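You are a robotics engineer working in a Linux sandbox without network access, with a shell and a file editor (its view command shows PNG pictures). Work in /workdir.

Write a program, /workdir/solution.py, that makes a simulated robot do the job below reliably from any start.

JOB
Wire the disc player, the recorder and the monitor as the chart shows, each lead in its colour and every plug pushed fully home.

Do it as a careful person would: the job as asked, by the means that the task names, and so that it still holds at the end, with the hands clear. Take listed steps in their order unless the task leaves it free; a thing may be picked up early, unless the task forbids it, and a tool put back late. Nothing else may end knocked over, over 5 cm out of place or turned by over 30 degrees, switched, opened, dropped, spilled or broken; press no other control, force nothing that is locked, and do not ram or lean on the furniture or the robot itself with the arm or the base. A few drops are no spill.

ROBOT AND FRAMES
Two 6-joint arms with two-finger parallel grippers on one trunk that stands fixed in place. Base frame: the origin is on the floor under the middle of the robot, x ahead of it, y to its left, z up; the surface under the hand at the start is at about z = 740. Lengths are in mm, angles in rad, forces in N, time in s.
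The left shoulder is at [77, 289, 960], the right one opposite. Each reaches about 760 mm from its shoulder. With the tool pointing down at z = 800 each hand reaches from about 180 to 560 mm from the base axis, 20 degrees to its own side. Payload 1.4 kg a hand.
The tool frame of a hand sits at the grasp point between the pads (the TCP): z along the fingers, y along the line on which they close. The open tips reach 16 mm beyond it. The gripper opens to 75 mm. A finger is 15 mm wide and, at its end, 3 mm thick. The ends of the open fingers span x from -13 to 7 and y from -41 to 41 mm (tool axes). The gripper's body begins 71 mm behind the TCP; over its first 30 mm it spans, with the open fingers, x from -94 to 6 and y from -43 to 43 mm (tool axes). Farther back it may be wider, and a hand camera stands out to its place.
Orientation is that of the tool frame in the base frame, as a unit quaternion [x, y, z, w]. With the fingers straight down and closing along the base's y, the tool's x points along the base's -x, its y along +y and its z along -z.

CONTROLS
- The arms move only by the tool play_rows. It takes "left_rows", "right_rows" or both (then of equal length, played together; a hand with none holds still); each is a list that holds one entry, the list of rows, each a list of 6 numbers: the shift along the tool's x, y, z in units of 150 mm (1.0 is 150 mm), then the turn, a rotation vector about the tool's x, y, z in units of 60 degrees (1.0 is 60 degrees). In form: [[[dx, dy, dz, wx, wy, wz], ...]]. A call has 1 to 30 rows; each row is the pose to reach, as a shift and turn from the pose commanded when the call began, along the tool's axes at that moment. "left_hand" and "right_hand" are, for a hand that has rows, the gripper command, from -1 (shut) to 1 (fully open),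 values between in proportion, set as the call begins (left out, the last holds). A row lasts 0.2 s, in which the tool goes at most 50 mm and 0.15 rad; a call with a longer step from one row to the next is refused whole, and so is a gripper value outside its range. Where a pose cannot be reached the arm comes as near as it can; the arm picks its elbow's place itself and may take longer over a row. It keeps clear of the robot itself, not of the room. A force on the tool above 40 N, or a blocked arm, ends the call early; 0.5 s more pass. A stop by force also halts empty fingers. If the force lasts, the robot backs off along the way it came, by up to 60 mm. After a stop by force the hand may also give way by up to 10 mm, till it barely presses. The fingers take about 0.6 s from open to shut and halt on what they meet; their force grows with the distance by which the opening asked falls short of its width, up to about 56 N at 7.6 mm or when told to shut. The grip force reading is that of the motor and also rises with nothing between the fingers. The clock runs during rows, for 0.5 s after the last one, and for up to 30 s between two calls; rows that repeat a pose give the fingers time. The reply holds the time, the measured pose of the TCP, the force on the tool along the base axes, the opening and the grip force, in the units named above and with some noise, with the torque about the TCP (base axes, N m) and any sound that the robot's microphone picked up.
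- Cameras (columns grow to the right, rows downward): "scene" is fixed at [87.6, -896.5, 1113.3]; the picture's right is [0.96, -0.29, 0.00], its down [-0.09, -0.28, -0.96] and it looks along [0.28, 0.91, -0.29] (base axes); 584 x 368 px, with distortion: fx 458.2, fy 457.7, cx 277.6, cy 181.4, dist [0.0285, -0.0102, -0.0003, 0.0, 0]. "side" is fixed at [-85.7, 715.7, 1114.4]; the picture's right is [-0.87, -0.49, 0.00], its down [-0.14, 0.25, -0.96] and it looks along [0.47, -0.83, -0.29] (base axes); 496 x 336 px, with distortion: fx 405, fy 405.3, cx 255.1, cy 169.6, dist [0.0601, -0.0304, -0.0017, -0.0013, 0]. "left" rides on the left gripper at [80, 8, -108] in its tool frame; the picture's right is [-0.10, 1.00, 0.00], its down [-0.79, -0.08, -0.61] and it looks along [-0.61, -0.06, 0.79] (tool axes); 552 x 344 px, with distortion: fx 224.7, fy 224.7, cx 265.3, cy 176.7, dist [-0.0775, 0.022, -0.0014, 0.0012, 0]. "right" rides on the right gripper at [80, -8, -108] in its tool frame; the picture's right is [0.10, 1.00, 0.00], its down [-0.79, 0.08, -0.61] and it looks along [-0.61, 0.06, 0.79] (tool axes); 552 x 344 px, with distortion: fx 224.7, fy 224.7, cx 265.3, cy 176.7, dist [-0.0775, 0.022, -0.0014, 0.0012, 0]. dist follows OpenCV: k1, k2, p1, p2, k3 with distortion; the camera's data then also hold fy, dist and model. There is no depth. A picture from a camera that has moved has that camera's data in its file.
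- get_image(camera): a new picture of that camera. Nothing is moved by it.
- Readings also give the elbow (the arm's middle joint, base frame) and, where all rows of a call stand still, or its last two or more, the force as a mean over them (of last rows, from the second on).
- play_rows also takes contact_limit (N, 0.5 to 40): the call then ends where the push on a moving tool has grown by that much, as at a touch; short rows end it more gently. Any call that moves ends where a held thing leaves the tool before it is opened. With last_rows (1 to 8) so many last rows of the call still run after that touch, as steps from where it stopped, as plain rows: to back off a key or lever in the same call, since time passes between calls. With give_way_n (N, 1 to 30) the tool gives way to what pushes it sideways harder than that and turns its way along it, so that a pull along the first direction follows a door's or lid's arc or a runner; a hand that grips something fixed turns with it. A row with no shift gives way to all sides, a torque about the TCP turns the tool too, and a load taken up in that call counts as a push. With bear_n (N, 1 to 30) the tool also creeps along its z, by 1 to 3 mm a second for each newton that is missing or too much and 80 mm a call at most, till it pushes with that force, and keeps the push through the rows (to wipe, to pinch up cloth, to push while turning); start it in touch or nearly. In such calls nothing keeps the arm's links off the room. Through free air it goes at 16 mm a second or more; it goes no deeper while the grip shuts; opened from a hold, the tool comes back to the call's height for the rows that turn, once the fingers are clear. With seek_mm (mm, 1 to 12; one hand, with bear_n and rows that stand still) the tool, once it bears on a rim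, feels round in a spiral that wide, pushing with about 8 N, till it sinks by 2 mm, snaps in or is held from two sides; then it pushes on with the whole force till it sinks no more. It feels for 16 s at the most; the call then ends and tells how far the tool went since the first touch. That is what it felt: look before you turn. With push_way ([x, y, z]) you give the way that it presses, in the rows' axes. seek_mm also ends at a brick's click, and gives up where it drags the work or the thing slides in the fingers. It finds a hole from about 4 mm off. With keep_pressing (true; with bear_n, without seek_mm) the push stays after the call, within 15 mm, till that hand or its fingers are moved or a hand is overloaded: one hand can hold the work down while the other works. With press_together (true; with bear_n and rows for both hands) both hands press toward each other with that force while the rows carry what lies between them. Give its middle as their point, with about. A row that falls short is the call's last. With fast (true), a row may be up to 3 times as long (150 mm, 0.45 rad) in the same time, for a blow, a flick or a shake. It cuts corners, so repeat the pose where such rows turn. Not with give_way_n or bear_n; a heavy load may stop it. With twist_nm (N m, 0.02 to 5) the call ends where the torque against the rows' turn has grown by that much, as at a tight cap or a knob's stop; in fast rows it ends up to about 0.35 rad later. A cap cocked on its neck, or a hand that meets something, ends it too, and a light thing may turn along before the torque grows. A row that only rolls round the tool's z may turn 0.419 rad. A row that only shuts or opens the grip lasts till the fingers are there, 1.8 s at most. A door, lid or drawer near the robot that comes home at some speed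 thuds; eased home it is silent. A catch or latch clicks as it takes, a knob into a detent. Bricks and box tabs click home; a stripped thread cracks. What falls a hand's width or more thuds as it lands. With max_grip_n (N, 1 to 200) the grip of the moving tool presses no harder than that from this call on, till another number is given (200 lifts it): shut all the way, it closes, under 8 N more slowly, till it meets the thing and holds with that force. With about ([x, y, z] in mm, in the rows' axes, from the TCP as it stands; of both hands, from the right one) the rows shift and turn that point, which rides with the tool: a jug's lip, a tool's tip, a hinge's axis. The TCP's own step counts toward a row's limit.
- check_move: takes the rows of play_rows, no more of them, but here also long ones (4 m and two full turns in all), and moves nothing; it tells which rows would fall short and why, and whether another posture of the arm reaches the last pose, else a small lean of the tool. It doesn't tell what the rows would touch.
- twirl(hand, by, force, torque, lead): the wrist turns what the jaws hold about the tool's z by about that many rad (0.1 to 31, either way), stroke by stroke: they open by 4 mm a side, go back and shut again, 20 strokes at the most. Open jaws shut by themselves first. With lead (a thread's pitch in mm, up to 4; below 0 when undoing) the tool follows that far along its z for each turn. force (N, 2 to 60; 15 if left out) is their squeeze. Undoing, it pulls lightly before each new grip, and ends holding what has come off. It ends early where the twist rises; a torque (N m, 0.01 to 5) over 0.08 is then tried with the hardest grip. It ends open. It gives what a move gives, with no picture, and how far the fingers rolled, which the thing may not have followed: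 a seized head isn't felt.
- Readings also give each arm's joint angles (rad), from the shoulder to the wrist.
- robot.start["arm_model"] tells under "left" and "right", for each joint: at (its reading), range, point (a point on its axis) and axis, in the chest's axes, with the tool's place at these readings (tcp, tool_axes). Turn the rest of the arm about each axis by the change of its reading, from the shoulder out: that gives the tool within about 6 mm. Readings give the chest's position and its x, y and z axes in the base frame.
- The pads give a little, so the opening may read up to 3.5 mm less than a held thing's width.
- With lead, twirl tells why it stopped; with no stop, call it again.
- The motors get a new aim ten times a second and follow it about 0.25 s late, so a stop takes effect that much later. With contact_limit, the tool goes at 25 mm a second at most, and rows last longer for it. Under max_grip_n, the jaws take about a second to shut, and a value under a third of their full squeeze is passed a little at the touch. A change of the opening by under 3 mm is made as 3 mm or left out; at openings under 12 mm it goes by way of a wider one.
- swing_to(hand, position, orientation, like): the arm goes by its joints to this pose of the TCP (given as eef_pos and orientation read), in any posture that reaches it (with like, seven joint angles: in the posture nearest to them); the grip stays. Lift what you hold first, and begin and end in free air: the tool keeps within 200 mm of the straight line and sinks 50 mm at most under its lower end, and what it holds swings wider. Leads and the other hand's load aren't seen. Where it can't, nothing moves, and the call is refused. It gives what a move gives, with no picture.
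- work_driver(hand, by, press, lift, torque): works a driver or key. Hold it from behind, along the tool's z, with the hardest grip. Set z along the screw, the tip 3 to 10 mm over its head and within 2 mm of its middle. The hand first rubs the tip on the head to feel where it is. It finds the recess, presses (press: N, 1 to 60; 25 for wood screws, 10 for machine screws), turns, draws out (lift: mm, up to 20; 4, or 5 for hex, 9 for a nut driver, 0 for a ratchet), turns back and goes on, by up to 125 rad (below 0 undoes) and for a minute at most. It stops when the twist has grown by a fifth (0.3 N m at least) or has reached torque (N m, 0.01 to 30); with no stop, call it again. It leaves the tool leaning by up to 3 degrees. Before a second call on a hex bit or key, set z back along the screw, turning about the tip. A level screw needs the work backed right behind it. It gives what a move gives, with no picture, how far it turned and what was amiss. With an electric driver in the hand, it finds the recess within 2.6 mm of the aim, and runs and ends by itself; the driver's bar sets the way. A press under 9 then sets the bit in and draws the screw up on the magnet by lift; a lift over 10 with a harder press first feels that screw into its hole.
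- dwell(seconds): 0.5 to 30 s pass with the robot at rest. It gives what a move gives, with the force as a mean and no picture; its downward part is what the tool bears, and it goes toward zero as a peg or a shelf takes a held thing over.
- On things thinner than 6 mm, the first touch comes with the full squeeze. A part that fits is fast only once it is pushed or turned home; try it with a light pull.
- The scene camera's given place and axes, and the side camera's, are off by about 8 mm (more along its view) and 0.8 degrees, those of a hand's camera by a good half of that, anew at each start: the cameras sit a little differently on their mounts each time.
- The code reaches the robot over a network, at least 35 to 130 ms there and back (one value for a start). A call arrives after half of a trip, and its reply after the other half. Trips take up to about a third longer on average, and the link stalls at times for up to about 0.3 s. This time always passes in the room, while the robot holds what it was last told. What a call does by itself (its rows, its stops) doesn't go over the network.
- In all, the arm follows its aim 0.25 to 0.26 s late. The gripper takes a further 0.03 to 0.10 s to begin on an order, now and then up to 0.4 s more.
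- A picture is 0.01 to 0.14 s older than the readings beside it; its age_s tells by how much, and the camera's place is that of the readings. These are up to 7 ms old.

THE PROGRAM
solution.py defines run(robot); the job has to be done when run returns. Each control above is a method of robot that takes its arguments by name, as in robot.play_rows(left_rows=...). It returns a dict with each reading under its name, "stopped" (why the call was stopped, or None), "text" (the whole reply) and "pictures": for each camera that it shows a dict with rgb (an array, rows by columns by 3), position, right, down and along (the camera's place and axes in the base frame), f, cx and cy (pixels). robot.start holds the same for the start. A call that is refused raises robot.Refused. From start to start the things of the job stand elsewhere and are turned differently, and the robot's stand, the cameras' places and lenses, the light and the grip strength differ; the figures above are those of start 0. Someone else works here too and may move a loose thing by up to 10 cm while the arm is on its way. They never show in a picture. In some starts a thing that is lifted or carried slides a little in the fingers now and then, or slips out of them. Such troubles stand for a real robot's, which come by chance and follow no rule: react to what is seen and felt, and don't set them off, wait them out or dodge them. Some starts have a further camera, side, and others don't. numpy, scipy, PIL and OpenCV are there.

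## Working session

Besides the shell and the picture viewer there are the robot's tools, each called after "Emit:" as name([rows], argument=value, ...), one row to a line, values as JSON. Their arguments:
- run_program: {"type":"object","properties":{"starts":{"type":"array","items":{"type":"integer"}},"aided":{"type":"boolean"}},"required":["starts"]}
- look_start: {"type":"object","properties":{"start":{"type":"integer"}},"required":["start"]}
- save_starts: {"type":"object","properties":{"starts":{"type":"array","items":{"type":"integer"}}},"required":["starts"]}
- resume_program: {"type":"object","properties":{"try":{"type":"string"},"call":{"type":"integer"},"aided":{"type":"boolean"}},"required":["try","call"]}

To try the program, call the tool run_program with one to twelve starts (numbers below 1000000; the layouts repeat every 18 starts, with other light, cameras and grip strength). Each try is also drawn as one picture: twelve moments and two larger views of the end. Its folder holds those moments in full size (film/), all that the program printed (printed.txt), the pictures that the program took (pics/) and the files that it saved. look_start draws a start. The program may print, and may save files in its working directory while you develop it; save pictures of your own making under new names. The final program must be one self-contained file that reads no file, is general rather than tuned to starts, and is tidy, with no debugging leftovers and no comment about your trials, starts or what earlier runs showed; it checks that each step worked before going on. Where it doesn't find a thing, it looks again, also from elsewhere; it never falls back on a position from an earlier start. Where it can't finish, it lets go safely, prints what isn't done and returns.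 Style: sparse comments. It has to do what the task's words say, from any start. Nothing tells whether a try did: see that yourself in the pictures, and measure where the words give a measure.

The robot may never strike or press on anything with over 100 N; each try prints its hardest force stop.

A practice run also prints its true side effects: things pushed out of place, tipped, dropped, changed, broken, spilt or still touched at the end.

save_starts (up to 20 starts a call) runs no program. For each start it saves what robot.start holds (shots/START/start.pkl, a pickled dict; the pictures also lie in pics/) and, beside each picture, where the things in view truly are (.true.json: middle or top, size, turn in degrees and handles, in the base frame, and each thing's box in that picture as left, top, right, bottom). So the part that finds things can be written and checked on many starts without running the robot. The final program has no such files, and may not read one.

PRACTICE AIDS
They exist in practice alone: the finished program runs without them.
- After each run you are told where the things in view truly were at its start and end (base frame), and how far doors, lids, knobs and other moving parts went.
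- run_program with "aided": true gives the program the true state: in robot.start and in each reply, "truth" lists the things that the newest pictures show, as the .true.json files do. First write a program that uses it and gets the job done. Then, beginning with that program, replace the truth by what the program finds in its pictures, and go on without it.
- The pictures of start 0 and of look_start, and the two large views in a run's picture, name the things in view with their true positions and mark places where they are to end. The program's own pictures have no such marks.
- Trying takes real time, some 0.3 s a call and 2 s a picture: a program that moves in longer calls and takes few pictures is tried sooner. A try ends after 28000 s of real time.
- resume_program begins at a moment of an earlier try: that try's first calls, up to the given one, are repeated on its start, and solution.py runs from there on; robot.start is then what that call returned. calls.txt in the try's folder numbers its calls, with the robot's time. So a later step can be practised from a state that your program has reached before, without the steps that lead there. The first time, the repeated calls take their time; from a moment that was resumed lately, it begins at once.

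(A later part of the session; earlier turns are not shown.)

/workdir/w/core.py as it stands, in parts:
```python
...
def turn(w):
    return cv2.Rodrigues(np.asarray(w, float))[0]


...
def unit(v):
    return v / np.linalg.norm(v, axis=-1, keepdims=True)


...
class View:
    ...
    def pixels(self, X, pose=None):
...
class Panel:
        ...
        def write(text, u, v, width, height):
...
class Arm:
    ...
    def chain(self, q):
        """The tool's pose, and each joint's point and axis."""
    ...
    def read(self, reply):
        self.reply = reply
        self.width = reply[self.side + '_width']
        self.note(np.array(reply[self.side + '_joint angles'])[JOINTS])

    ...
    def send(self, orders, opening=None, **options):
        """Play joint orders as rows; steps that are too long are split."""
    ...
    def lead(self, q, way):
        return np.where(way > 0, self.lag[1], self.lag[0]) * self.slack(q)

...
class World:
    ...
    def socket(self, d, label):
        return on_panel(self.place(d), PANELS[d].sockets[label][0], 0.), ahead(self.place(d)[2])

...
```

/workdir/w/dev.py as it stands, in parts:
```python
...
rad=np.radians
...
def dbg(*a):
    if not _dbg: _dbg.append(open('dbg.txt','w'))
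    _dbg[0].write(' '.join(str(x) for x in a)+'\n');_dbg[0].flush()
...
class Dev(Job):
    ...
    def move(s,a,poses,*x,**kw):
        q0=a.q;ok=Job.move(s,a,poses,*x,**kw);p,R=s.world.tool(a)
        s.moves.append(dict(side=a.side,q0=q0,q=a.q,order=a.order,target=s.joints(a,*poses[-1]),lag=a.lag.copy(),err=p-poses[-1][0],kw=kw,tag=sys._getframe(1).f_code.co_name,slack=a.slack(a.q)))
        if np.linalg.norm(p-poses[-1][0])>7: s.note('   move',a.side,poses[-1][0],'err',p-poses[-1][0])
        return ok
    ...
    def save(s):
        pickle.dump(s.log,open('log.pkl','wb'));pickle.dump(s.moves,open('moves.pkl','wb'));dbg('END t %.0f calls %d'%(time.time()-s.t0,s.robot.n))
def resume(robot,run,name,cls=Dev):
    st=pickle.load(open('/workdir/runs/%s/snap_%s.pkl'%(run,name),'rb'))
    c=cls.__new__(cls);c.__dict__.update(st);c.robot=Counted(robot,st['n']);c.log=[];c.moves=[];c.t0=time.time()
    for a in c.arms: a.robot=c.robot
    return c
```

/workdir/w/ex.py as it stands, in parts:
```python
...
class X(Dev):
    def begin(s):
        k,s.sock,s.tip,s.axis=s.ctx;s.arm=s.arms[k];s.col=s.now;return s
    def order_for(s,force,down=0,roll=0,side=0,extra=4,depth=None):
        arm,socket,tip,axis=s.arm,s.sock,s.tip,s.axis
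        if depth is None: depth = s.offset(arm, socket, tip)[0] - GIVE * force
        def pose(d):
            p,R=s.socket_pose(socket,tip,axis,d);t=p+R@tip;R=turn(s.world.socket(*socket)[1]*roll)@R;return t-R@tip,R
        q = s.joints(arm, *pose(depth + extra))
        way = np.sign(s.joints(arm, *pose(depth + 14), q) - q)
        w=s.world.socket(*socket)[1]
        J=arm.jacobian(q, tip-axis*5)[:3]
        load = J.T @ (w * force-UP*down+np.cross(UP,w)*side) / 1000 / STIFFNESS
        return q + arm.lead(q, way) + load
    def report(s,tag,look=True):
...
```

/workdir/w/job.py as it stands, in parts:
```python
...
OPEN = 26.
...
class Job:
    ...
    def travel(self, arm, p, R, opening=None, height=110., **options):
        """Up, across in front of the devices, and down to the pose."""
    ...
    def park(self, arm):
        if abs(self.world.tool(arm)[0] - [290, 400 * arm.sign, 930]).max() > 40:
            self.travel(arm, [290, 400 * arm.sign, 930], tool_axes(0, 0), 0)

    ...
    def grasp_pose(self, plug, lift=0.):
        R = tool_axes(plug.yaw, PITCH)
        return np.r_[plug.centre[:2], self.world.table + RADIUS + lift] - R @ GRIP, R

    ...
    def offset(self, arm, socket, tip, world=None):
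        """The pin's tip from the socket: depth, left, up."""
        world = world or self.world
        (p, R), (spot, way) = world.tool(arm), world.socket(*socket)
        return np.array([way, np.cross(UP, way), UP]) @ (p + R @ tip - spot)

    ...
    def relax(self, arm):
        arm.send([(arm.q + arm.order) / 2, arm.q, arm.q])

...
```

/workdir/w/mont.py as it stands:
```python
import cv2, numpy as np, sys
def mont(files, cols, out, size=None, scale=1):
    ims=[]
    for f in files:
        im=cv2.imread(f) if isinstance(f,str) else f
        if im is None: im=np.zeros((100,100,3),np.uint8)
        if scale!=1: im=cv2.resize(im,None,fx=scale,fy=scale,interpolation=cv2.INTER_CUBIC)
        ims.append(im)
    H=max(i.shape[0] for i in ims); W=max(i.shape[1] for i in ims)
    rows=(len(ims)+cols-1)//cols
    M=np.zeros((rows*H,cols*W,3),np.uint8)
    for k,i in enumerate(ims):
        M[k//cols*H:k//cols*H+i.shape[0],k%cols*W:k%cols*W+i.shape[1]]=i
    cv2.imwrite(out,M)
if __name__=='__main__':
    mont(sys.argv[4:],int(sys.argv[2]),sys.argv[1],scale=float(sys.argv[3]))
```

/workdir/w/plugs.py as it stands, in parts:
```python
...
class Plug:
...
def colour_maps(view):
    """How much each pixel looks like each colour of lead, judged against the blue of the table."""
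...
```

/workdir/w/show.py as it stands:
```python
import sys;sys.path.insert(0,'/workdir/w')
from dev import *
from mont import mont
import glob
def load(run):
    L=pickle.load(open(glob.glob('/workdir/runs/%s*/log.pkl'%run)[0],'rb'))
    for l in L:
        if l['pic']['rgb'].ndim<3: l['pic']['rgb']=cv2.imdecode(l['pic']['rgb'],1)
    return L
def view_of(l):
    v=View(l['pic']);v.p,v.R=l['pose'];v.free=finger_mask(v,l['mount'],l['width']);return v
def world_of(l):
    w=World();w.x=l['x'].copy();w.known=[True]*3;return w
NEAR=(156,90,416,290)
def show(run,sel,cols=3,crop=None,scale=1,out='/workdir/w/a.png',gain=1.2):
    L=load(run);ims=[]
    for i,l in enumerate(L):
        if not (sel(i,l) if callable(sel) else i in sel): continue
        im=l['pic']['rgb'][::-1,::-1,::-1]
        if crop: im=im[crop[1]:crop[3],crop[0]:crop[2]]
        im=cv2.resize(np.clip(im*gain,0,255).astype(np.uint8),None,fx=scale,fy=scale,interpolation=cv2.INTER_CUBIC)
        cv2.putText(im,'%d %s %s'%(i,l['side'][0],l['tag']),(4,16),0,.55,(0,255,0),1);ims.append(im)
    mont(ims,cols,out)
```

```bash
cd /workdir/w; python - <<'E'
from show import *
np.set_printoptions(precision=3)
for run in ('013_start4','013_start1'):
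  M=pickle.load(open('/workdir/runs/%s/moves.pkl'%run,'rb'))
  a=pickle.load(open('/workdir/runs/%s/snap_lead4.pkl'%run,'rb'))['arms'][1]
  for i,m in enumerate(M):
    if m['side']=='right' and m['tag']=='travel':
        d=a.chain(m['order'])[0]-a.chain(m['q'])[0]
        print(i,a.chain(m['q'])[0].round(),'q3 %.2f'%m['q'][2],(m['order']-m['q']),np.sign(m['q']-m['q0']).astype(int),d.round(1))
  print()
E
```

```text
0 [ 290. -402.  929.] q3 1.93 [-0.006  0.011 -0.015 -0.009  0.004 -0.011] [-1 -1  1 -1  1 -1] [ 5.1 -4.6  0.3]
4 [318. -40. 869.] q3 1.95 [ 0.008  0.018 -0.022 -0.01   0.018  0.011] [ 1  1  1 -1  1  1] [5.5 6.9 0.5]
5 [ 318. -231.  856.] q3 2.40 [-0.006 -0.015  0.01  -0.01  -0.008 -0.009] [-1 -1  1 -1 -1 -1] [ 0.4 -0.6  1.4]
6 [ 307. -401.  899.] q3 2.10 [-0.004  0.016 -0.022  0.013 -0.009 -0.01 ] [-1  1 -1  1 -1 -1] [ 3.  -1.3  1.3]
7 [ 300. -401.  921.] q3 1.89 [ 0.003  0.018 -0.026  0.017  0.012  0.006] [ 1  1 -1  1  1  1] [ 2.4 -1.9  1.7]
8 [ 299. -251.  924.] q3 1.93 [ 0.008  0.017 -0.02   0.009 -0.003  0.013] [ 1 -1  1  1 -1  1] [2.4 3.5 0.4]
9 [296. -90. 922.] q3 1.64 [ 0.003  0.016 -0.017  0.01   0.001  0.009] [ 1  1 -1  1 -1  1] [ 0.9  2.2 -1. ]
10 [ 287. -402.  933.] q3 1.89 [-0.003  0.013 -0.019  0.009  0.008 -0.008] [-1 -1  1 -1  1 -1] [ 2.  -3.2  1.3]
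33 [ 299. -117.  921.] q3 1.71 [ 0.007  0.018 -0.023  0.013 -0.005  0.015] [ 1  1 -1 -1 -1  1] [0.7 4.4 0.4]
34 [ 287. -400.  934.] q3 1.89 [-0.007  0.016 -0.02   0.011  0.005 -0.017] [-1 -1  1  1  1 -1] [ 1.6 -4.1  1. ]
45 [298. -91. 922.] q3 1.64 [ 0.003  0.021 -0.021  0.013 -0.007  0.004] [ 1  1 -1  1 -1  1] [ 0.3  3.  -1.1]
46 [ 313. -144.  801.] q3 2.03 [ 0.005  0.015  0.016 -0.018  0.013  0.011] [ 1  1  1 -1  1  1] [-2.5 -3.1 -7. ]
49 [ 394. -253.  835.] q3 1.81 [-0.008  0.018 -0.018  0.015 -0.011 -0.019] [-1 -1 -1  1 -1 -1] [ 0.7 -1.6 -1.6]
54 [ 287. -401.  935.] q3 1.89 [-0.003 -0.016 -0.016  0.012  0.012 -0.011] [-1 -1 -1  1 -1 -1] [ 0.9 -3.8  7.6]
93 [428.  51. 803.] q3 0.98 [ 0.006  0.007  0.056 -0.036  0.02   0.006] [ 1  1 -1 -1  1  1] [ -5.8  -6.7 -16.6]
97 [ 285. -399.  930.] q3 1.91 [-0.009  0.005 -0.02   0.02   0.02  -0.02 ] [-1 -1  1 -1 -1 -1] [-1.2 -6.2  4.1]
101 [425.  54. 805.] q3 0.97 [ 0.007  0.011  0.05  -0.029  0.021  0.01 ] [ 1  1 -1 -1  1  1] [ -6.   -6.7 -17.1]
105 [ 284. -400.  931.] q3 1.91 [-0.008  0.006 -0.017  0.016  0.017 -0.022] [-1 -1  1 -1 -1 -1] [-1.  -5.8  3. ]
109 [427.  58. 800.] q3 0.96 [ 0.007  0.004  0.048 -0.027  0.019  0.01 ] [ 1  1 -1 -1  1  1] [ -5.8  -5.4 -13.6]
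113 [ 283. -401.  931.] q3 1.91 [-0.008  0.007 -0.017  0.014  0.017 -0.015] [-1 -1  1 -1 -1 -1] [-0.6 -5.5  2.8]
117 [428.  57. 803.] q3 0.95 [ 0.008  0.017  0.036 -0.022  0.02   0.01 ] [ 1  1 -1 -1  1  1] [ -5.8  -5.2 -16.8]
120 [ 402. -175.  832.] q3 1.66 [-0.003 -0.033  0.021  0.011 -0.004 -0.017] [-1 -1  1 -1 -1 -1] [-5.6 -3.1  7.3]
125 [297. -29. 924.] q3 1.41 [ 0.012  0.005  0.013  0.    -0.003  0.014] [ 1  1 -1  1 -1  1] [-6.5  1.3 -4.3]
126 [410.   5. 804.] q3 1.70 [ 0.     0.013  0.034 -0.02  -0.007 -0.016] [-1  1  1 -1 -1 -1] [ -8.   -6.  -13.8]
127 [398.  -6. 800.] q3 1.78 [ 0.007  0.013  0.031 -0.018 -0.008 -0.013] [-1 -1  1 -1 -1 -1] [-10.1  -3.1 -12.6]
130 [396. -65. 834.] q3 1.42 [-0.003  0.01   0.008  0.005  0.018  0.008] [-1 -1 -1  1  1  1] [-2.1 -5.8 -5.7]
135 [ 293. -264.  921.] q3 1.96 [-0.003 -0.026  0.019  0.012 -0.001 -0.016] [-1 -1  1  1 -1 -1] [-7.6 -2.1  2.6]
136 [ 369. -222.  800.] q3 2.36 [ 0.004  0.004  0.028 -0.019  0.02  -0.001] [ 1  1  1 -1  1  1] [-7.2 -4.2 -6.3]
139 [395.  15. 840.] q3 1.03 [ 0.011  0.013  0.01   0.002 -0.005  0.008] [ 1  1 -1  1 -1  1] [-7.7  1.5 -7.7]
144 [ 295. -144.  919.] q3 1.80 [ 0.    -0.033  0.028  0.01  -0.001 -0.012] [-1 -1  1  1 -1 -1] [-8.2 -4.8  3.4]
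145 [ 332. -132.  802.] q3 2.02 [ 0.009  0.011  0.028 -0.02   0.021  0.011] [ 1  1  1 -1  1  1] [-5.4 -5.1 -8. ]
148 [ 399. -205.  834.] q3 1.77 [-0.011  0.012 -0.008  0.037  0.018 -0.029] [-1 -1 -1  1 -1 -1] [-5.9 -9.8 -1.8]
154 [ 283. -399.  930.] q3 1.91 [-0.006 -0.027 -0.015  0.016  0.021 -0.014] [-1 -1 -1  1 -1 -1] [-0.9 -5.7 10.2]
157 [ 297. -102.  923.] q3 1.68 [ 0.009  0.005 -0.     0.007  0.001  0.009] [ 1  1 -1  0 -1  1] [-3.2  1.3 -1.3]
158 [ 295. -251.  921.] q3 1.95 [-0.01  -0.027  0.018 -0.006  0.015 -0.019] [-1 -1  1 -1  1 -1] [-2.  -6.1  1.9]
159 [ 283. -400.  931.] q3 1.92 [-0.011  0.008 -0.02   0.018  0.016 -0.021] [-1 -1 -1  1  1 -1] [-0.8 -6.3  3.3]

0 [ 288. -402.  928.] q3 1.93 [-0.006  0.01   0.01  -0.01   0.003 -0.006] [-1 -1  1 -1  1 -1] [-1.6 -1.9 -4.6]
4 [320. -39. 871.] q3 1.94 [ 0.008  0.018 -0.014 -0.016  0.013  0.012] [ 1  1  1 -1  1  1] [ 4.1  6.5 -1.4]
5 [ 339. -227.  863.] q3 2.39 [-0.012 -0.013  0.007 -0.011 -0.016 -0.015] [-1 -1  1 -1 -1 -1] [ 1.4 -1.1  2.1]
6 [ 315. -405.  901.] q3 2.11 [-0.01   0.016 -0.025  0.014 -0.017 -0.011] [-1  1 -1  1 -1 -1] [ 3.2 -2.   1.8]
7 [ 309. -406.  923.] q3 1.89 [ 0.006  0.012 -0.014  0.01   0.015  0.01 ] [ 1  1 -1  1  1  1] [ 1.  -0.8  0.5]
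8 [ 309. -251.  921.] q3 1.96 [ 0.007  0.017 -0.025  0.012  0.009  0.009] [ 1 -1  1 -1  1  1] [3.8 1.3 1.5]
9 [311. -83. 920.] q3 1.65 [ 0.01   0.017 -0.02   0.011 -0.008  0.013] [ 1  1 -1  1 -1  1] [-1.1  5.6 -0.3]
10 [ 298. -405.  933.] q3 1.90 [-0.01   0.013 -0.021  0.013  0.007 -0.01 ] [-1 -1  1 -1  1 -1] [ 1.  -4.8  1.8]
33 [ 313. -288.  922.] q3 1.96 [ 0.003  0.018 -0.018 -0.007 -0.009  0.002] [ 1 -1  1 -1 -1  1] [ 6.2  2.7 -0.6]
34 [ 311. -163.  918.] q3 1.85 [ 0.004  0.017 -0.024  0.014 -0.011  0.003] [ 1  1 -1  1 -1  1] [1.3 4.  1.2]
35 [ 385. -246.  806.] q3 2.38 [-0.004  0.016  0.01  -0.013  0.017 -0.006] [-1  1  1 -1  1 -1] [-2.9 -4.9 -6.1]
38 [ 357. -173.  837.] q3 1.97 [ 0.007  0.018 -0.019  0.014 -0.014 -0.01 ] [ 1 -1 -1  1 -1 -1] [-0.5  4.2 -1.4]
43 [ 313. -249.  922.] q3 1.94 [-0.009 -0.015 -0.018  0.011 -0.011 -0.012] [-1 -1 -1  1 -1 -1] [ 3.3 -0.7  7.9]
44 [ 311. -126.  921.] q3 1.77 [ 0.006  0.019 -0.024  0.014 -0.01   0.009] [ 1  1 -1  1 -1  1] [0.5 4.8 0.4]
45 [ 368. -320.  804.] q3 2.43 [-0.008  0.009  0.012 -0.011  0.015 -0.006] [-1 -1  1 -1  1  1] [-4.4 -5.1 -4.5]
48 [ 387. -408.  838.] q3 1.85 [-0.009  0.018 -0.022  0.016 -0.013 -0.013] [-1  1 -1  1 -1 -1] [ 1.6 -2.  -1.1]
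53 [310. -13. 921.] q3 1.41 [ 0.006  0.02  -0.021  0.011 -0.016  0.012] [ 1  1 -1  1  1  1] [-2.2  5.5 -1.8]
54 [ 297. -407.  931.] q3 1.91 [-0.008  0.018 -0.027  0.017  0.004 -0.009] [-1 -1  1 -1  1 -1] [ 1.8 -4.1  1.9]
91 [ 312. -139.  920.] q3 1.79 [ 0.009  0.017 -0.022  0.014 -0.01   0.01 ] [ 1  1 -1 -1 -1  1] [0.  5.5 0.9]
92 [ 348. -165.  804.] q3 2.31 [ 0.005  0.019  0.006 -0.009  0.019  0.009] [ 1  1  1 -1  1  1] [-1.7 -2.5 -5.8]
95 [ 394. -325.  833.] q3 1.90 [-0.006  0.017 -0.022  0.018 -0.011 -0.009] [-1  1 -1  1 -1 -1] [ 1.6 -0.6 -0.4]
100 [ 312. -213.  923.] q3 1.91 [ 0.006 -0.012 -0.018  0.007 -0.011  0.01 ] [ 1 -1 -1  1  1  1] [3.  4.9 7.3]
101 [ 373. -169.  804.] q3 2.31 [-0.006  0.012  0.016 -0.017 -0.017 -0.012] [ 1  1  1 -1 -1 -1] [-4.  -1.2 -6.2]
104 [ 362. -218.  834.] q3 2.02 [-0.007  0.014 -0.016  0.015  0.01   0.012] [-1 -1 -1  1  1  1] [ 1.7 -3.2 -0.7]
109 [ 308. -435.  923.] q3 1.85 [-0.008  0.019 -0.025  0.018  0.015 -0.005] [-1 -1 -1  1 -1 -1] [-0.1 -5.5  1.2]
110 [ 345. -407.  805.] q3 2.45 [-0.002  0.013  0.012 -0.012 -0.018 -0.014] [ 1 -1  1 -1 -1 -1] [-2.9  3.6 -5.5]
113 [ 355. -131.  836.] q3 1.89 [ 0.008  0.014 -0.017  0.016 -0.015  0.008] [ 1  1 -1  1  1  1] [-1.7  5.1 -0.4]
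118 [ 310. -302.  922.] q3 1.96 [-0.007 -0.012 -0.017  0.01  -0.009 -0.009] [-1 -1 -1  1 -1 -1] [ 3.1 -0.7  6.7]
119 [ 330. -326.  806.] q3 2.52 [ 0.003  0.008  0.011 -0.011  0.016  0.006] [ 1 -1  1 -1  1  1] [-3.  -1.8 -3.4]
122 [ 388. -366.  836.] q3 1.89 [-0.006  0.017 -0.016  0.009 -0.011 -0.013] [-1  1 -1  1 -1 -1] [ 1.4 -1.1 -1.9]
130 [312. -95. 921.] q3 1.69 [ 0.006  0.021 -0.024  0.018 -0.017  0.007] [ 1 -1 -1  1  1  1] [-1.2  5.2 -0.2]
131 [ 310. -250.  919.] q3 1.96 [-0.004 -0.011  0.005 -0.006  0.007 -0.01 ] [-1 -1  1 -1  1 -1] [ 0.9 -2.5  1.4]
132 [ 298. -407.  934.] q3 1.90 [-0.007  0.014 -0.016  0.01   0.005 -0.008] [-1  1 -1  1  1 -1] [ 0.5 -3.3  0.5]
```

```bash
cd /workdir; grep SNAP runs/013_start4/dbg.txt | head -1; cat > solution.py <<'E'
import sys
sys.path.insert(0,'/workdir/w')
from dev import *
def run(robot):
    np.set_printoptions(precision=3)
    c=resume(robot,'013_start4','lead0');a=c.arms[1]
    real=robot.play_rows
    class P:
        start=robot.start
        def get_image(s,**k): return c.robot.get_image(**k)
        def play_rows(s,**k):
            if 'right_rows' in k: print('CHECK',robot.check_move(right_rows=k['right_rows'])['text'])
            r=c.robot.play_rows(**k);print([l for l in r['text'].split('\n') if not l.startswith('left')]);return r
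    a.robot=P()
    c.park(c.arms[0])
    p=Plug('black',np.array([432,49,746.]),rad(-29),1)
    for lift in (45,14):
        c.travel(a,*c.grasp_pose(p,lift),OPEN,rest=2) if lift>20 else c.move(a,[c.grasp_pose(p,lift)],rest=2)
        print(a.q,a.order-a.q,a.chain(a.order)[0]-a.chain(a.q)[0], a.chain(a.q)[0]-a.reply['right_eef_pos'])
    c.park(a);print(a.q,a.order-a.q,a.chain(a.order)[0]-a.chain(a.q)[0])
    r=robot.get_image(camera='right');print(r.keys(),r['text'])
E
```

```text
SNAP lead0 call 26
```

Emit:
resume_program(try="013_start4", call=26)

```text
start 4: the program ran to its end; ended at 93 s after 11 calls; force stops 0; side effects: av black lead3 b is still touched; picture: runs/020_start4/film.png
truly, at the start (base frame, mm): yellow lead middle [244.0, 364.0, 743.0]; yellow plug middle [337.0, 427.0, 746.0], turned -77.0 degrees; yellow plug middle [355.0, 349.0, 746.0], turned -77.0 degrees; white lead middle [241.0, 61.0, 743.0]; white plug middle [347.0, 88.0, 747.0], turned -97.0 degrees; white plug middle [337.0, 8.0, 746.0], turned -97.0 degrees; red lead middle [285.0, 204.0, 743.0]; red plug middle [361.0, 287.0, 746.0], turned -63.0 degrees; red plug middle [397.0, 216.0, 746.0], turned -63.0 degrees; black lead middle [349.0, 118.0, 743.0]; black plug middle [456.0, 123.0, 746.0], turned -109.0 degrees; black plug middle [430.0, 47.0, 746.0], turned -109.0 degrees; yellow lead middle [266.0, -244.0, 743.0]; yellow plug middle [377.0, -226.0, 746.0], turned -102.0 degrees; yellow plug middle [361.0, -304.0, 746.0], turned -102.0 degrees; white lead middle [234.0, -81.0, 743.0]
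truly, at the end (base frame, mm): yellow lead middle [244.0, 364.0, 743.0]; yellow plug middle [337.0, 427.0, 746.0], turned -77.0 degrees; yellow plug middle [355.0, 349.0, 746.0], turned -77.0 degrees; white lead middle [218.0, -187.0, 756.0]; white plug middle [319.0, -215.0, 754.0], turned 110.0 degrees; white plug middle [312.0, -120.0, 747.0], turned 100.0 degrees; red lead middle [285.0, 204.0, 743.0]; red plug middle [361.0, 287.0, 746.0], turned -63.0 degrees; red plug middle [397.0, 216.0, 746.0], turned -63.0 degrees; black lead middle [231.0, -336.0, 833.0]; black plug middle [293.0, -205.0, 758.0], turned -10.0 degrees; black plug middle [285.0, -404.0, 914.0], turned -84.0 degrees; yellow lead middle [266.0, -245.0, 743.0]; yellow plug middle [377.0, -226.0, 747.0], turned -100.0 degrees; yellow plug middle [361.0, -304.0, 746.0], turned -102.0 degrees; white lead middle [227.0, -112.0, 743.0]
4, 0.11, 0.01]', 'right_width: 26.1', 'right_gripper_force: 0.0', 'right_joint angles: [0.824, 1.042, 0.0, 0.983, 1.031, 2.002, 1.248]', 'right_elbow: [228.9, -118.0, 1093.2]', "right joints allow a turn about the tool's z of: [0.698, -3.491]", 'chest position: [-0.1, 0.0, 960.0]', 'chest axes: [[1.0, 0.0, 0.0], [0.0, 1.0, 0.0], [0.0, 0.0, 1.0]]']
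[0.824 1.042 0.983 1.031 2.002 1.248] [ 0.002  0.023  0.018 -0.015  0.013  0.012] [ -2.873  -4.548 -15.152] [0.012 0.365 0.453]
CHECK every row is in reach
['time: 85.0', 'right_eef_pos: [422.6, 45.8, 765.1]', 'right_orientation: [0.215, 0.952, -0.077, 0.204]', 'right_wrist_force: [-0.1, -0.6, 2.6]', 'right_mean force: [-0.82, -1.4, 2.04]', 'right_moment: [0.0, 0.09, 0.07]', 'right_width: 26.1', 'right_gripper_force: 0.2', 'right_joint angles: [0.826, 1.091, 0.0, 1.018, 0.956, 2.004, 1.251]', 'right_elbow: [232.0, -112.8, 1081.9]', "right joints allow a turn about the tool's z of: [0.698, -3.491]", 'chest position: [-0.1, 0.0, 960.0]', 'chest axes: [[1.0, 0.0, 0.0], [0.0, 1.0, 0.0], [0.0, 0.0, 1.0]]']
[0.826 1.091 1.018 0.956 2.004 1.251] [ 0.003  0.012  0.03  -0.03   0.013  0.01 ] [ -2.663  -3.723 -12.687] [-0.258  0.224 -0.063]
CHECK every row is in reach
['time: 91.8', 'right_eef_pos: [288.6, -402.4, 934.7]', 'right_orientation: [-0.024, 1.0, 0.007, -0.011]', 'right_wrist_force: [-3.3, 2.6, -1.8]', 'right_moment: [-0.01, -0.03, -0.06]', 'right_width: 9.6', 'right_gripper_force: 53.9', 'right_joint angles: [-0.358, 0.108, 0.0, 1.895, 1.162, 1.564, -0.405]', 'right_elbow: [106.0, -317.0, 1222.0]', "right joints allow a turn about the tool's z of: [2.618, -1.571]", 'chest position: [-0.1, 0.0, 960.0]', 'chest axes: [[1.0, 0.0, 0.0], [0.0, 1.0, 0.0], [0.0, 0.0, 1.0]]']
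CHECK every row is in reach
['time: 93.0', 'right_eef_pos: [288.5, -402.6, 934.8]', 'right_orientation: [-0.025, 1.0, 0.007, -0.011]', 'right_wrist_force: [-4.5, 2.8, -2.6]', 'right_mean force: [-4.08, 2.57, -2.32]', 'right_moment: [-0.02, -0.03, -0.06]', 'right_width: 9.6', 'right_gripper_force: 54.3', 'right_joint angles: [-0.358, 0.11, 0.0, 1.895, 1.162, 1.564, -0.408]', 'right_elbow: [106.0, -317.0, 1222.0]', "right joints allow a turn about the tool's z of: [2.618, -1.571]", 'chest position: [-0.1, 0.0, 960.0]', 'chest axes: [[1.0, 0.0, 0.0], [0.0, 1.0, 0.0], [0.0, 0.0, 1.0]]']
[-0.358  0.11   1.895  1.162  1.564 -0.408] [-0.004  0.014 -0.02   0.013  0.004 -0.013] [ 1.599 -2.849  1.423]
dict_keys(['stopped', 'text', 'taken', 'pictures']) taken
```

```bash
cd /workdir; python - <<'E'
import re
s=open('w/ex.py').read()
s=s.replace("side=0,extra=4,depth=None):","side=0,extra=4,depth=None,nod=0,leadk=1):")
s=s.replace("R=turn(s.world.socket(*socket)[1]*roll)@R;","w=s.world.socket(*socket)[1];R=turn(w*roll+np.cross(UP,w)*nod)@R;")
s=s.replace("q + arm.lead(q, way) + load","q + leadk*arm.lead(q, way) + load")
open('w/ex.py','w').write(s)
E
cat > solution.py <<'E'
import sys
sys.path.insert(0,'/workdir/w')
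from ex import *
def run(robot):
    c=resume(robot,'014_start2','stall',X).begin();a=c.arm;N=.105
    a.send([c.order_for(4,0,nod=N)]*3);c.report('tilted')
    for F in (8,10,12,14,16,18,20,22,24,26,28):
        D=max(F-12,0)
        a.send([c.order_for(F,D,nod=N,depth=7)]*2);c.report((F,D),F in(14,18,22,26))
        if 'snap' in a.reply['text'] or a.reply['stopped'] or c.offset(a,c.sock,c.tip)[0]>26: break
    c.relax(a);c.report('relaxed');c.save()
E
```

```text
(no output)
```

Emit:
resume_program(try="014_start2", call=47, aided=true)

```text
start 2: the program ran to its end; ended at 112 s after 15 calls; force stops 0; side effects: av red lead2 a is still touched; picture: runs/021_start2/film.png
truly, at the start (base frame, mm): yellow lead middle [369.0, 351.0, 743.0]; yellow plug middle [453.0, 426.0, 746.0], turned -69.0 degrees; yellow plug middle [482.0, 352.0, 746.0], turned -69.0 degrees; white lead middle [389.0, 83.0, 743.0]; white plug middle [495.0, 107.0, 746.0], turned -99.0 degrees; white plug middle [483.0, 28.0, 746.0], turned -99.0 degrees; red lead middle [365.0, 194.0, 743.0]; red plug middle [471.0, 228.0, 746.0], turned -93.0 degrees; red plug middle [467.0, 148.0, 746.0], turned -93.0 degrees; black lead middle [316.0, 94.0, 744.0]; black plug middle [423.0, 90.0, 747.0], turned -112.0 degrees; black plug middle [391.0, 17.0, 746.0], turned -114.0 degrees; yellow lead middle [379.0, -245.0, 743.0]; yellow plug middle [467.0, -175.0, 746.0], turned -73.0 degrees; yellow plug middle [491.0, -251.0, 746.0], turned -73.0 degrees; white lead middle [243.0, -94.0, 742.0]
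truly, at the end (base frame, mm): yellow lead middle [369.0, 351.0, 743.0]; yellow plug middle [453.0, 426.0, 746.0], turned -69.0 degrees; yellow plug middle [482.0, 352.0, 746.0], turned -69.0 degrees; white lead middle [389.0, 83.0, 743.0]; white plug middle [495.0, 107.0, 746.0], turned -99.0 degrees; white plug middle [483.0, 28.0, 746.0], turned -99.0 degrees; red lead middle [409.0, 237.0, 755.0]; red plug middle [536.0, 260.0, 785.0], turned -90.0 degrees; red plug middle [470.0, 146.0, 747.0], turned -114.0 degrees; black lead middle [316.0, 94.0, 744.0]; black plug middle [423.0, 90.0, 747.0], turned -112.0 degrees; black plug middle [391.0, 17.0, 746.0], turned -114.0 degrees; yellow lead middle [379.0, -245.0, 743.0]; yellow plug middle [467.0, -175.0, 746.0], turned -73.0 degrees; yellow plug middle [491.0, -251.0, 746.0], turned -73.0 degrees; white lead middle [243.0, -94.0, 742.0]
tilted felt [ 9.  -0.1  0.1] F [-12.0, -0.2, 0.0]   seen [ 7.7 -0.1 -1. ] truth [530.0, 260.0, 787.0] yaw 0.0 tilt 86 z [778.0, 795.0]
(8, 0) felt [10.1 -0.  -0. ] F [-17.8, 0.4, 0.3]   
(10, 0) felt [10.9 -0.1  0.6] F [-15.4, 0.7, -0.1]   
(12, 0) felt [11.4  0.6  0.7] F [-16.7, -0.2, 1.7]   
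(14, 2) felt [11.9  0.7  0.9] F [-19.9, -0.2, 2.0]   seen [ 7.8 -0.1 -1.4] truth [530.0, 260.0, 787.0] yaw 0.0 tilt 86 z [778.0, 795.0]
(16, 4) felt [11.8  0.7  0. ] F [-22.8, -0.8, 4.7]   
(18, 6) felt [12.2  0.7  0.2] F [-21.6, -0.2, 6.0]   seen [ 7.8 -0.1 -1.4] truth [530.0, 260.0, 787.0] yaw 0.0 tilt 86 z [778.0, 795.0]
(20, 8) felt [12.4  0.8  0. ] F [-24.6, -1.2, 7.9]   
(22, 10) felt [19.4  0.9 -0.8] F [-23.6, -1.2, 7.7] SNAP  seen [14.1 -0.1 -3. ] truth [536.0, 260.0, 785.0] yaw 0.0 tilt 90 z [778.0, 792.0]
relaxed felt [15.3  0.8 -2.4] F [2.9, -0.6, 1.7]   seen [14.1 -0.1 -3.1] truth [536.0, 260.0, 785.0] yaw 0.0 tilt 90 z [778.0, 792.0]
```

```bash
cd /workdir; cat > solution.py <<'E'
import sys
sys.path.insert(0,'/workdir/w')
from ex import *
def run(robot):
    c=resume(robot,'014_start2','stall',X).begin();a=c.arm;N=.105
    a.send([c.order_for(4,0,nod=N)]*3);c.report('tilted')
    for F in (8,10,12,14,16,18,20,22,24,26,28):
        D=max(F-12,0)
        if F<14: a.send([c.order_for(F,D,nod=N,depth=7)]*2)
        else: a.send([c.order_for(F,D,nod=N+.09*np.sin(t)*k,roll=.12*np.cos(t)*k,depth=7,leadk=0) for t,k in zip(np.arange(12)*np.pi/4,[.5]+[1]*8+[.5,0,0])])
        c.report((F,D),F>=14)
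        if 'snap' in a.reply['text'] or a.reply['stopped'] or c.offset(a,c.sock,c.tip)[0]>26: break
    c.relax(a);c.report('relaxed');c.save()
E
```

```text
(no output)
```

Emit:
resume_program(try="014_start2", call=47, aided=true)

```text
start 2: the program ran to its end; ended at 113 s after 11 calls; force stops 0; side effects: av red lead2 a is still touched; picture: runs/022_start2/film.png
truly, at the start (base frame, mm): yellow lead middle [369.0, 351.0, 743.0]; yellow plug middle [453.0, 426.0, 746.0], turned -69.0 degrees; yellow plug middle [482.0, 352.0, 746.0], turned -69.0 degrees; white lead middle [389.0, 83.0, 743.0]; white plug middle [495.0, 107.0, 746.0], turned -99.0 degrees; white plug middle [483.0, 28.0, 746.0], turned -99.0 degrees; red lead middle [365.0, 194.0, 743.0]; red plug middle [471.0, 228.0, 746.0], turned -93.0 degrees; red plug middle [467.0, 148.0, 746.0], turned -93.0 degrees; black lead middle [316.0, 94.0, 744.0]; black plug middle [423.0, 90.0, 747.0], turned -112.0 degrees; black plug middle [391.0, 17.0, 746.0], turned -114.0 degrees; yellow lead middle [379.0, -245.0, 743.0]; yellow plug middle [467.0, -175.0, 746.0], turned -73.0 degrees; yellow plug middle [491.0, -251.0, 746.0], turned -73.0 degrees; white lead middle [243.0, -94.0, 742.0]
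truly, at the end (base frame, mm): yellow lead middle [369.0, 351.0, 743.0]; yellow plug middle [453.0, 426.0, 746.0], turned -69.0 degrees; yellow plug middle [482.0, 352.0, 746.0], turned -69.0 degrees; white lead middle [389.0, 83.0, 743.0]; white plug middle [495.0, 107.0, 746.0], turned -99.0 degrees; white plug middle [483.0, 28.0, 746.0], turned -99.0 degrees; red lead middle [422.0, 236.0, 755.0]; red plug middle [554.0, 247.0, 785.0], turned -88.0 degrees; red plug middle [471.0, 145.0, 747.0], turned -116.0 degrees; black lead middle [316.0, 94.0, 744.0]; black plug middle [423.0, 90.0, 747.0], turned -112.0 degrees; black plug middle [391.0, 17.0, 746.0], turned -114.0 degrees; yellow lead middle [379.0, -245.0, 743.0]; yellow plug middle [467.0, -175.0, 746.0], turned -73.0 degrees; yellow plug middle [491.0, -251.0, 746.0], turned -73.0 degrees; white lead middle [243.0, -94.0, 742.0]
tilted felt [ 8.8 -0.1 -0.4] F [-12.0, -0.2, 0.0]   seen [ 7.7 -0.1 -1. ] truth [530.0, 260.0, 787.0] yaw 0.0 tilt 86 z [778.0, 795.0]
(8, 0) felt [10.  -0.   0.1] F [-17.8, 0.4, 0.4]   
(10, 0) felt [10.7 -0.1  0.7] F [-16.6, -0.6, 1.1]   
(12, 0) felt [10.9 -0.1  0.7] F [-20.2, 0.1, 1.2]   
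(14, 2) felt [21.  -1.6  0.6] F [-9.7, -1.7, 1.2]   seen [10.2 -0.3 -2.4] truth [539.0, 255.0, 785.0] yaw 0.0 tilt 90 z [778.0, 792.0]
(16, 4) felt [36.8 -8.7  2.5] F [-11.3, -3.3, 0.9] SNAP  seen [ 32.7 -12.9  -0.8] truth [554.0, 247.0, 785.0] yaw 2.0 tilt 90 z [778.0, 792.0]
relaxed felt [ 33.5 -10.   -0. ] F [-0.7, 0.9, 0.1]   seen [ 32.5 -12.7  -0.9] truth [554.0, 247.0, 785.0] yaw 2.0 tilt 90 z [778.0, 792.0]
```

```bash
cd /workdir; cat > solution.py <<'E'
import sys
sys.path.insert(0,'/workdir/w')
from ex import *
def run(robot):
    c=resume(robot,'014_start2','stall',X).begin();a=c.arm
    for N in (-.08,.06):
        a.send([c.order_for(4,0,nod=N)]*3);c.report('tilted')
        for F in (8,11,14,16,18,20,22,24,26,28,30):
            D=max(F-12,0)
            a.send([c.order_for(F,D,nod=N,depth=7)]*2);c.report((F,D),F in(18,24,30))
            if 'snap' in a.reply['text'] or a.reply['stopped'] or c.offset(a,c.sock,c.tip)[0]>26: break
        done='snap' in a.reply['text']
        c.relax(a);c.report('relaxed')
        if done: break
    c.save()
E
```

```text
(no output)
```

Emit:
resume_program(try="014_start2", call=47, aided=true)

```text
start 2: the program ran to its end; ended at 125 s after 30 calls; force stops 0; side effects: av red lead2 a is still touched; picture: runs/023_start2/film.png
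truly, at the start (base frame, mm): yellow lead middle [369.0, 351.0, 743.0]; yellow plug middle [453.0, 426.0, 746.0], turned -69.0 degrees; yellow plug middle [482.0, 352.0, 746.0], turned -69.0 degrees; white lead middle [389.0, 83.0, 743.0]; white plug middle [495.0, 107.0, 746.0], turned -99.0 degrees; white plug middle [483.0, 28.0, 746.0], turned -99.0 degrees; red lead middle [365.0, 194.0, 743.0]; red plug middle [471.0, 228.0, 746.0], turned -93.0 degrees; red plug middle [467.0, 148.0, 746.0], turned -93.0 degrees; black lead middle [316.0, 94.0, 744.0]; black plug middle [423.0, 90.0, 747.0], turned -112.0 degrees; black plug middle [391.0, 17.0, 746.0], turned -114.0 degrees; yellow lead middle [379.0, -245.0, 743.0]; yellow plug middle [467.0, -175.0, 746.0], turned -73.0 degrees; yellow plug middle [491.0, -251.0, 746.0], turned -73.0 degrees; white lead middle [243.0, -94.0, 742.0]
truly, at the end (base frame, mm): yellow lead middle [369.0, 351.0, 743.0]; yellow plug middle [453.0, 426.0, 746.0], turned -69.0 degrees; yellow plug middle [482.0, 352.0, 746.0], turned -69.0 degrees; white lead middle [389.0, 83.0, 743.0]; white plug middle [495.0, 107.0, 746.0], turned -99.0 degrees; white plug middle [483.0, 28.0, 746.0], turned -99.0 degrees; red lead middle [408.0, 237.0, 756.0]; red plug middle [536.0, 260.0, 785.0], turned -90.0 degrees; red plug middle [470.0, 146.0, 747.0], turned -114.0 degrees; black lead middle [316.0, 94.0, 744.0]; black plug middle [423.0, 90.0, 747.0], turned -112.0 degrees; black plug middle [391.0, 17.0, 746.0], turned -114.0 degrees; yellow lead middle [379.0, -245.0, 743.0]; yellow plug middle [467.0, -175.0, 746.0], turned -73.0 degrees; yellow plug middle [491.0, -251.0, 746.0], turned -73.0 degrees; white lead middle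 [243.0, -94.0, 742.0]
tilted felt [9.  0.4 0.4] F [-1.9, -0.4, 6.3]   seen [ 7.9 -0.1 -0. ] truth [530.0, 260.0, 784.0] yaw 0.0 tilt 93 z [775.0, 792.0]
(8, 0) felt [10.5  0.4  1.9] F [-7.6, 0.5, 4.4]   
(11, 0) felt [11.5  0.3  2.4] F [-7.7, 0.4, 2.4]   
(14, 2) felt [12.7  0.2  3. ] F [-10.2, -1.4, 4.3]   
(16, 4) felt [12.9  0.5  2.4] F [-13.2, -0.2, 6.8]   
(18, 6) felt [12.9  0.5  2.4] F [-15.5, 0.8, 8.8]   seen [ 8.6 -0.1  0.1] truth [531.0, 260.0, 784.0] yaw 0.0 tilt 94 z [775.0, 792.0]
(20, 8) felt [12.4  1.   1.9] F [-16.2, -0.4, 9.6]   
(22, 10) felt [12.5  1.   1.3] F [-17.4, -0.3, 13.0]   
(24, 12) felt [13.   1.   1.6] F [-18.9, -2.0, 14.5]   seen [ 8.6 -0.1  0.1] truth [531.0, 260.0, 784.0] yaw 0.0 tilt 94 z [775.0, 792.0]
(26, 14) felt [13.   1.   1.5] F [-20.8, -0.2, 14.9]   
(28, 16) felt [13.3  0.9  1.4] F [-22.2, -1.0, 16.5]   
(30, 18) felt [13.5  0.9  1.5] F [-24.3, -0.9, 19.2]   seen [ 8.6 -0.1  0.1] truth [531.0, 260.0, 784.0] yaw 0.0 tilt 94 z [775.0, 792.0]
relaxed felt [9.1 0.7 0.2] F [-0.5, -0.2, 3.1]   seen [ 8.6 -0.1  0. ] truth [531.0, 260.0, 784.0] yaw 0.0 tilt 94 z [775.0, 792.0]
tilted felt [9.5 0.3 0.1] F [-9.7, -0.2, 0.0]   seen [ 8.8 -0.1 -0.4] truth [531.0, 260.0, 786.0] yaw 0.0 tilt 88 z [778.0, 794.0]
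(8, 0) felt [11.3  0.   1.6] F [-15.6, -0.5, -0.6]   
(11, 0) felt [11.9  0.2  1.8] F [-20.2, -0.1, -0.9]   
(14, 2) felt [13.1  1.1  1.5] F [-22.1, 0.9, 1.3]   
(16, 4) felt [13.6  1.   1.2] F [-23.6, -0.5, 4.7]   
(18, 6) felt [14.8  0.9  2. ] F [-24.9, 0.1, 6.2]   seen [ 9.9 -0.1 -0.6] truth [532.0, 260.0, 786.0] yaw 0.0 tilt 87 z [778.0, 794.0]
(20, 8) felt [14.5  1.   1. ] F [-23.3, -0.8, 6.5]   
(22, 10) felt [19.4  0.6  1.5] F [-25.3, -0.3, 8.1] SNAP  
relaxed felt [15.3  0.4 -0.2] F [0.4, -1.4, 1.0]   seen [14.  -0.1 -1.5] truth [536.0, 260.0, 785.0] yaw 0.0 tilt 90 z [778.0, 792.0]
```

```bash
cd /workdir/w; cat > t10.py <<'E'
from show import *
import re
def tip_seen(v,mount,tip):
    sight=unit(tip-mount[0]);up=unit(AXIS-sight*(AXIS@sight));side=np.cross(up,sight)
    s=np.arange(-14,12,.25);X=tip+s[:,None,None]*up+np.linspace(-3,3,7)[:,None]*side
    t=cv2.remap(colour_maps(v)['table'].astype(np.float32),v.pixels(X,mount).astype(np.float32),None,cv2.INTER_LINEAR).mean(1)
    k=np.argmax([(t[i:i+10].mean()-t[i-16:i].mean()) for i in range(16,len(t)-10)])+16
    return s[k],t[k:k+10].mean()-t[k-16:k].mean()
for run in ('013_start1','013_start2','013_start3','013_start4'):
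    L=load(run);txt=open('/workdir/runs/%s/dbg.txt'%run).read()
    H={int(a):np.array(b.split(),float) for a,b in re.findall(r'#(\d+)\] held \[(.*?)\]',txt)}
    E=[(int(a),b,float(c),np.array(d.split(),float)) for a,b,c,d in re.findall(r"#(\d+)\] RESULT \(.*?\) (\w+) force \S+ stall (\S+) end \[(.*?)\]",txt)]
    for i,c in H.items():
        col=L[i]['lead'];tip=c+AXIS*TIP[col];e=[e for e in E if e[0]>i][0]
        print(run[-1],i,col[0],*['%5.1f q%.2f |'%tip_seen(view_of(L[j]),L[j]['mount'],tip) for j in (i,i+1)],'held %.1f'%((c-GRIP)@AXIS),e[1],e[2],e[3])
E
python t10.py | sort -k3,3 -s
```

```text
1 106 b   1.0 q0.75 |   2.0 q0.70 | held 1.6 heard 2.4 [ 8.9  0.3 -0.4]
1 117 b  -1.0 q0.71 |   0.2 q0.75 | held 2.1 heard 4.3 [10.1  0.4  0.2]
2 108 b  -3.0 q0.25 |  -0.8 q0.72 | held -2.2 heard -0.8 [7.6 0.1 3.3]
2 119 b  -2.5 q0.66 |  -1.0 q0.69 | held -3.1 silent 3.7 [ 38.8 -11.3   2.5]
3 101 b   0.5 q0.70 |   1.5 q0.34 | held 1.1 silent 2.5 [ 8.5  0.3 -0.1]
3 112 b  -0.8 q0.68 |   1.8 q0.48 | held -1.3 silent 48.7 [108.1 -21.2  17.8]
4 122 b   2.0 q0.64 |   3.2 q0.76 | held -1.8 heard -1.1 [ 6.2  0.1 -0.5]
4 135 b   0.2 q0.67 |   2.0 q0.61 | held 1.4 heard -1.6 [6.3 0.1 0.1]
1 15 r  -1.5 q0.77 |  -1.2 q0.79 | held 3.5 heard 9.0 [14.8  0.   0.3]
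1 27 r  -1.8 q0.76 |  -0.8 q0.78 | held 2.0 heard 7.6 [13.   0.1  0.5]
2 15 r  -1.0 q0.79 |   0.0 q0.73 | held 1.3 silent 5.6 [31.1 -9.1  1.7]
2 26 r  -1.5 q0.77 |  -0.5 q0.79 | held 3.6 silent 8.0 [13.7 -0.   0.2]
3 15 r  -1.5 q0.80 |  -1.0 q0.78 | held -0.1 heard 7.7 [13.1 -0.1  0.7]
3 26 r  -1.8 q0.87 |  -2.0 q0.78 | held 1.9 heard 9.6 [14.8 -0.1  0.6]
4 15 r  -0.8 q0.83 |  -0.8 q0.80 | held 2.3 silent 6.5 [ 50.1 -10.4   3.9]
4 28 r  -2.2 q0.81 |  -1.2 q0.78 | held 0.6 heard 7.7 [14.1  0.   0.4]
1 39 w  -1.0 q0.80 |  -0.8 q0.75 | held 3.6 silent 9.2 [14.7 -0.1  0.1]
1 52 w  -1.0 q0.77 |  -0.5 q0.75 | held 3.3 heard 11.1 [17.5  0.3 -0.9]
1 63 w  -4.5 q0.62 |  -2.2 q0.42 | held 0.5 silent -25.8 [-26.3 -48.2  -3.6]
1 73 w  -2.0 q0.80 |  -1.0 q0.76 | held 4.7 heard 8.6 [15.5  0.   0.2]
2 37 w  -0.2 q0.80 |   0.2 q0.59 | held 1.5 silent 1.4 [ 1.4 -0.2  0.4]
2 47 w  -0.8 q0.77 |   0.2 q0.77 | held 1.2 silent 8.7 [15.   0.4 -0.4]
3 38 w  -1.0 q0.78 |   0.0 q0.79 | held 3.1 heard 7.5 [14.2 -0.2  0.1]
3 50 w  -0.5 q0.80 |   0.0 q0.78 | held 2.8 silent 7.2 [11.3  0.3 -0.9]
3 61 w  -3.2 q0.72 |  -1.5 q0.68 | held 1.6 silent -0.9 [ -4.  -67.4   8.8]
3 71 w   0.5 q0.80 |   1.2 q0.54 | held 1.8 silent -18.7 [-20.3   4.3 -10.2]
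4 40 w  -0.8 q0.81 |  -0.2 q0.79 | held 2.6 heard 7.2 [13.5  0.   0.1]
4 51 w   1.0 q0.75 |   1.2 q0.79 | held -0.1 heard 5.7 [11.8  0.3 -0.2]
4 62 w  -4.0 q0.83 |  -3.2 q0.75 | held -0.3 silent 33.4 [61.5 -9.6 11.4]
4 73 w  -4.0 q0.83 |  -3.2 q0.83 | held -0.1 silent 9.2 [9.7 0.1 1.8]
1 84 y  -1.2 q0.80 |  -1.5 q0.79 | held 2.7 heard 8.0 [14.   0.2  0.5]
1 95 y   9.2 q0.51 |  -1.2 q0.77 | held 4.9 heard 8.6 [15.4  0.   0.2]
1 128 y   0.0 q0.84 |   0.2 q0.77 | held 3.3 heard 5.1 [11.9 -0.1  0.2]
1 139 y  -3.2 q0.79 |  -2.2 q0.79 | held 2.3 heard 10.2 [17.2  0.6  0.8]
2 131 y  -4.8 q0.77 |  -5.0 q0.72 | held -3.3 heard 10.0 [16.5  0.3  3.4]
2 144 y  -1.8 q0.85 |  -1.5 q0.81 | held -3.8 silent 21.8 [38.1 -8.6 14.9]
3 81 y  -1.0 q0.79 |   0.2 q0.66 | held 1.1 silent 1.3 [-1.2 31.3 -2.6]
3 91 y  -0.5 q0.80 |   0.8 q0.06 | held 1.1 silent -39.6 [-41.7   0.2  -9.5]
3 123 y   0.5 q0.82 |   2.5 q0.20 | held 1.1 silent -55.4 [-57.5   2.5 -12.8]
3 133 y  -1.2 q0.81 |  -1.0 q0.32 | held -0.8 silent -1.6 [-8.6 -0.4 -1.6]
4 84 y  -0.5 q0.83 |  -0.2 q0.76 | held 2.3 heard 8.3 [13.6  0.2  0.1]
4 96 y  -0.2 q0.78 |  -1.2 q0.80 | held 2.2 silent 55.0 [88.1 -8.8 14.1]
4 147 y  -0.2 q0.83 |   0.0 q0.76 | held 1.1 heard 3.2 [12.2 -0.3  0.5]
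4 159 y  -0.2 q0.48 |   0.0 q0.18 | held 1.1 heard 6.5 [12.7  1.2  0.4]
```

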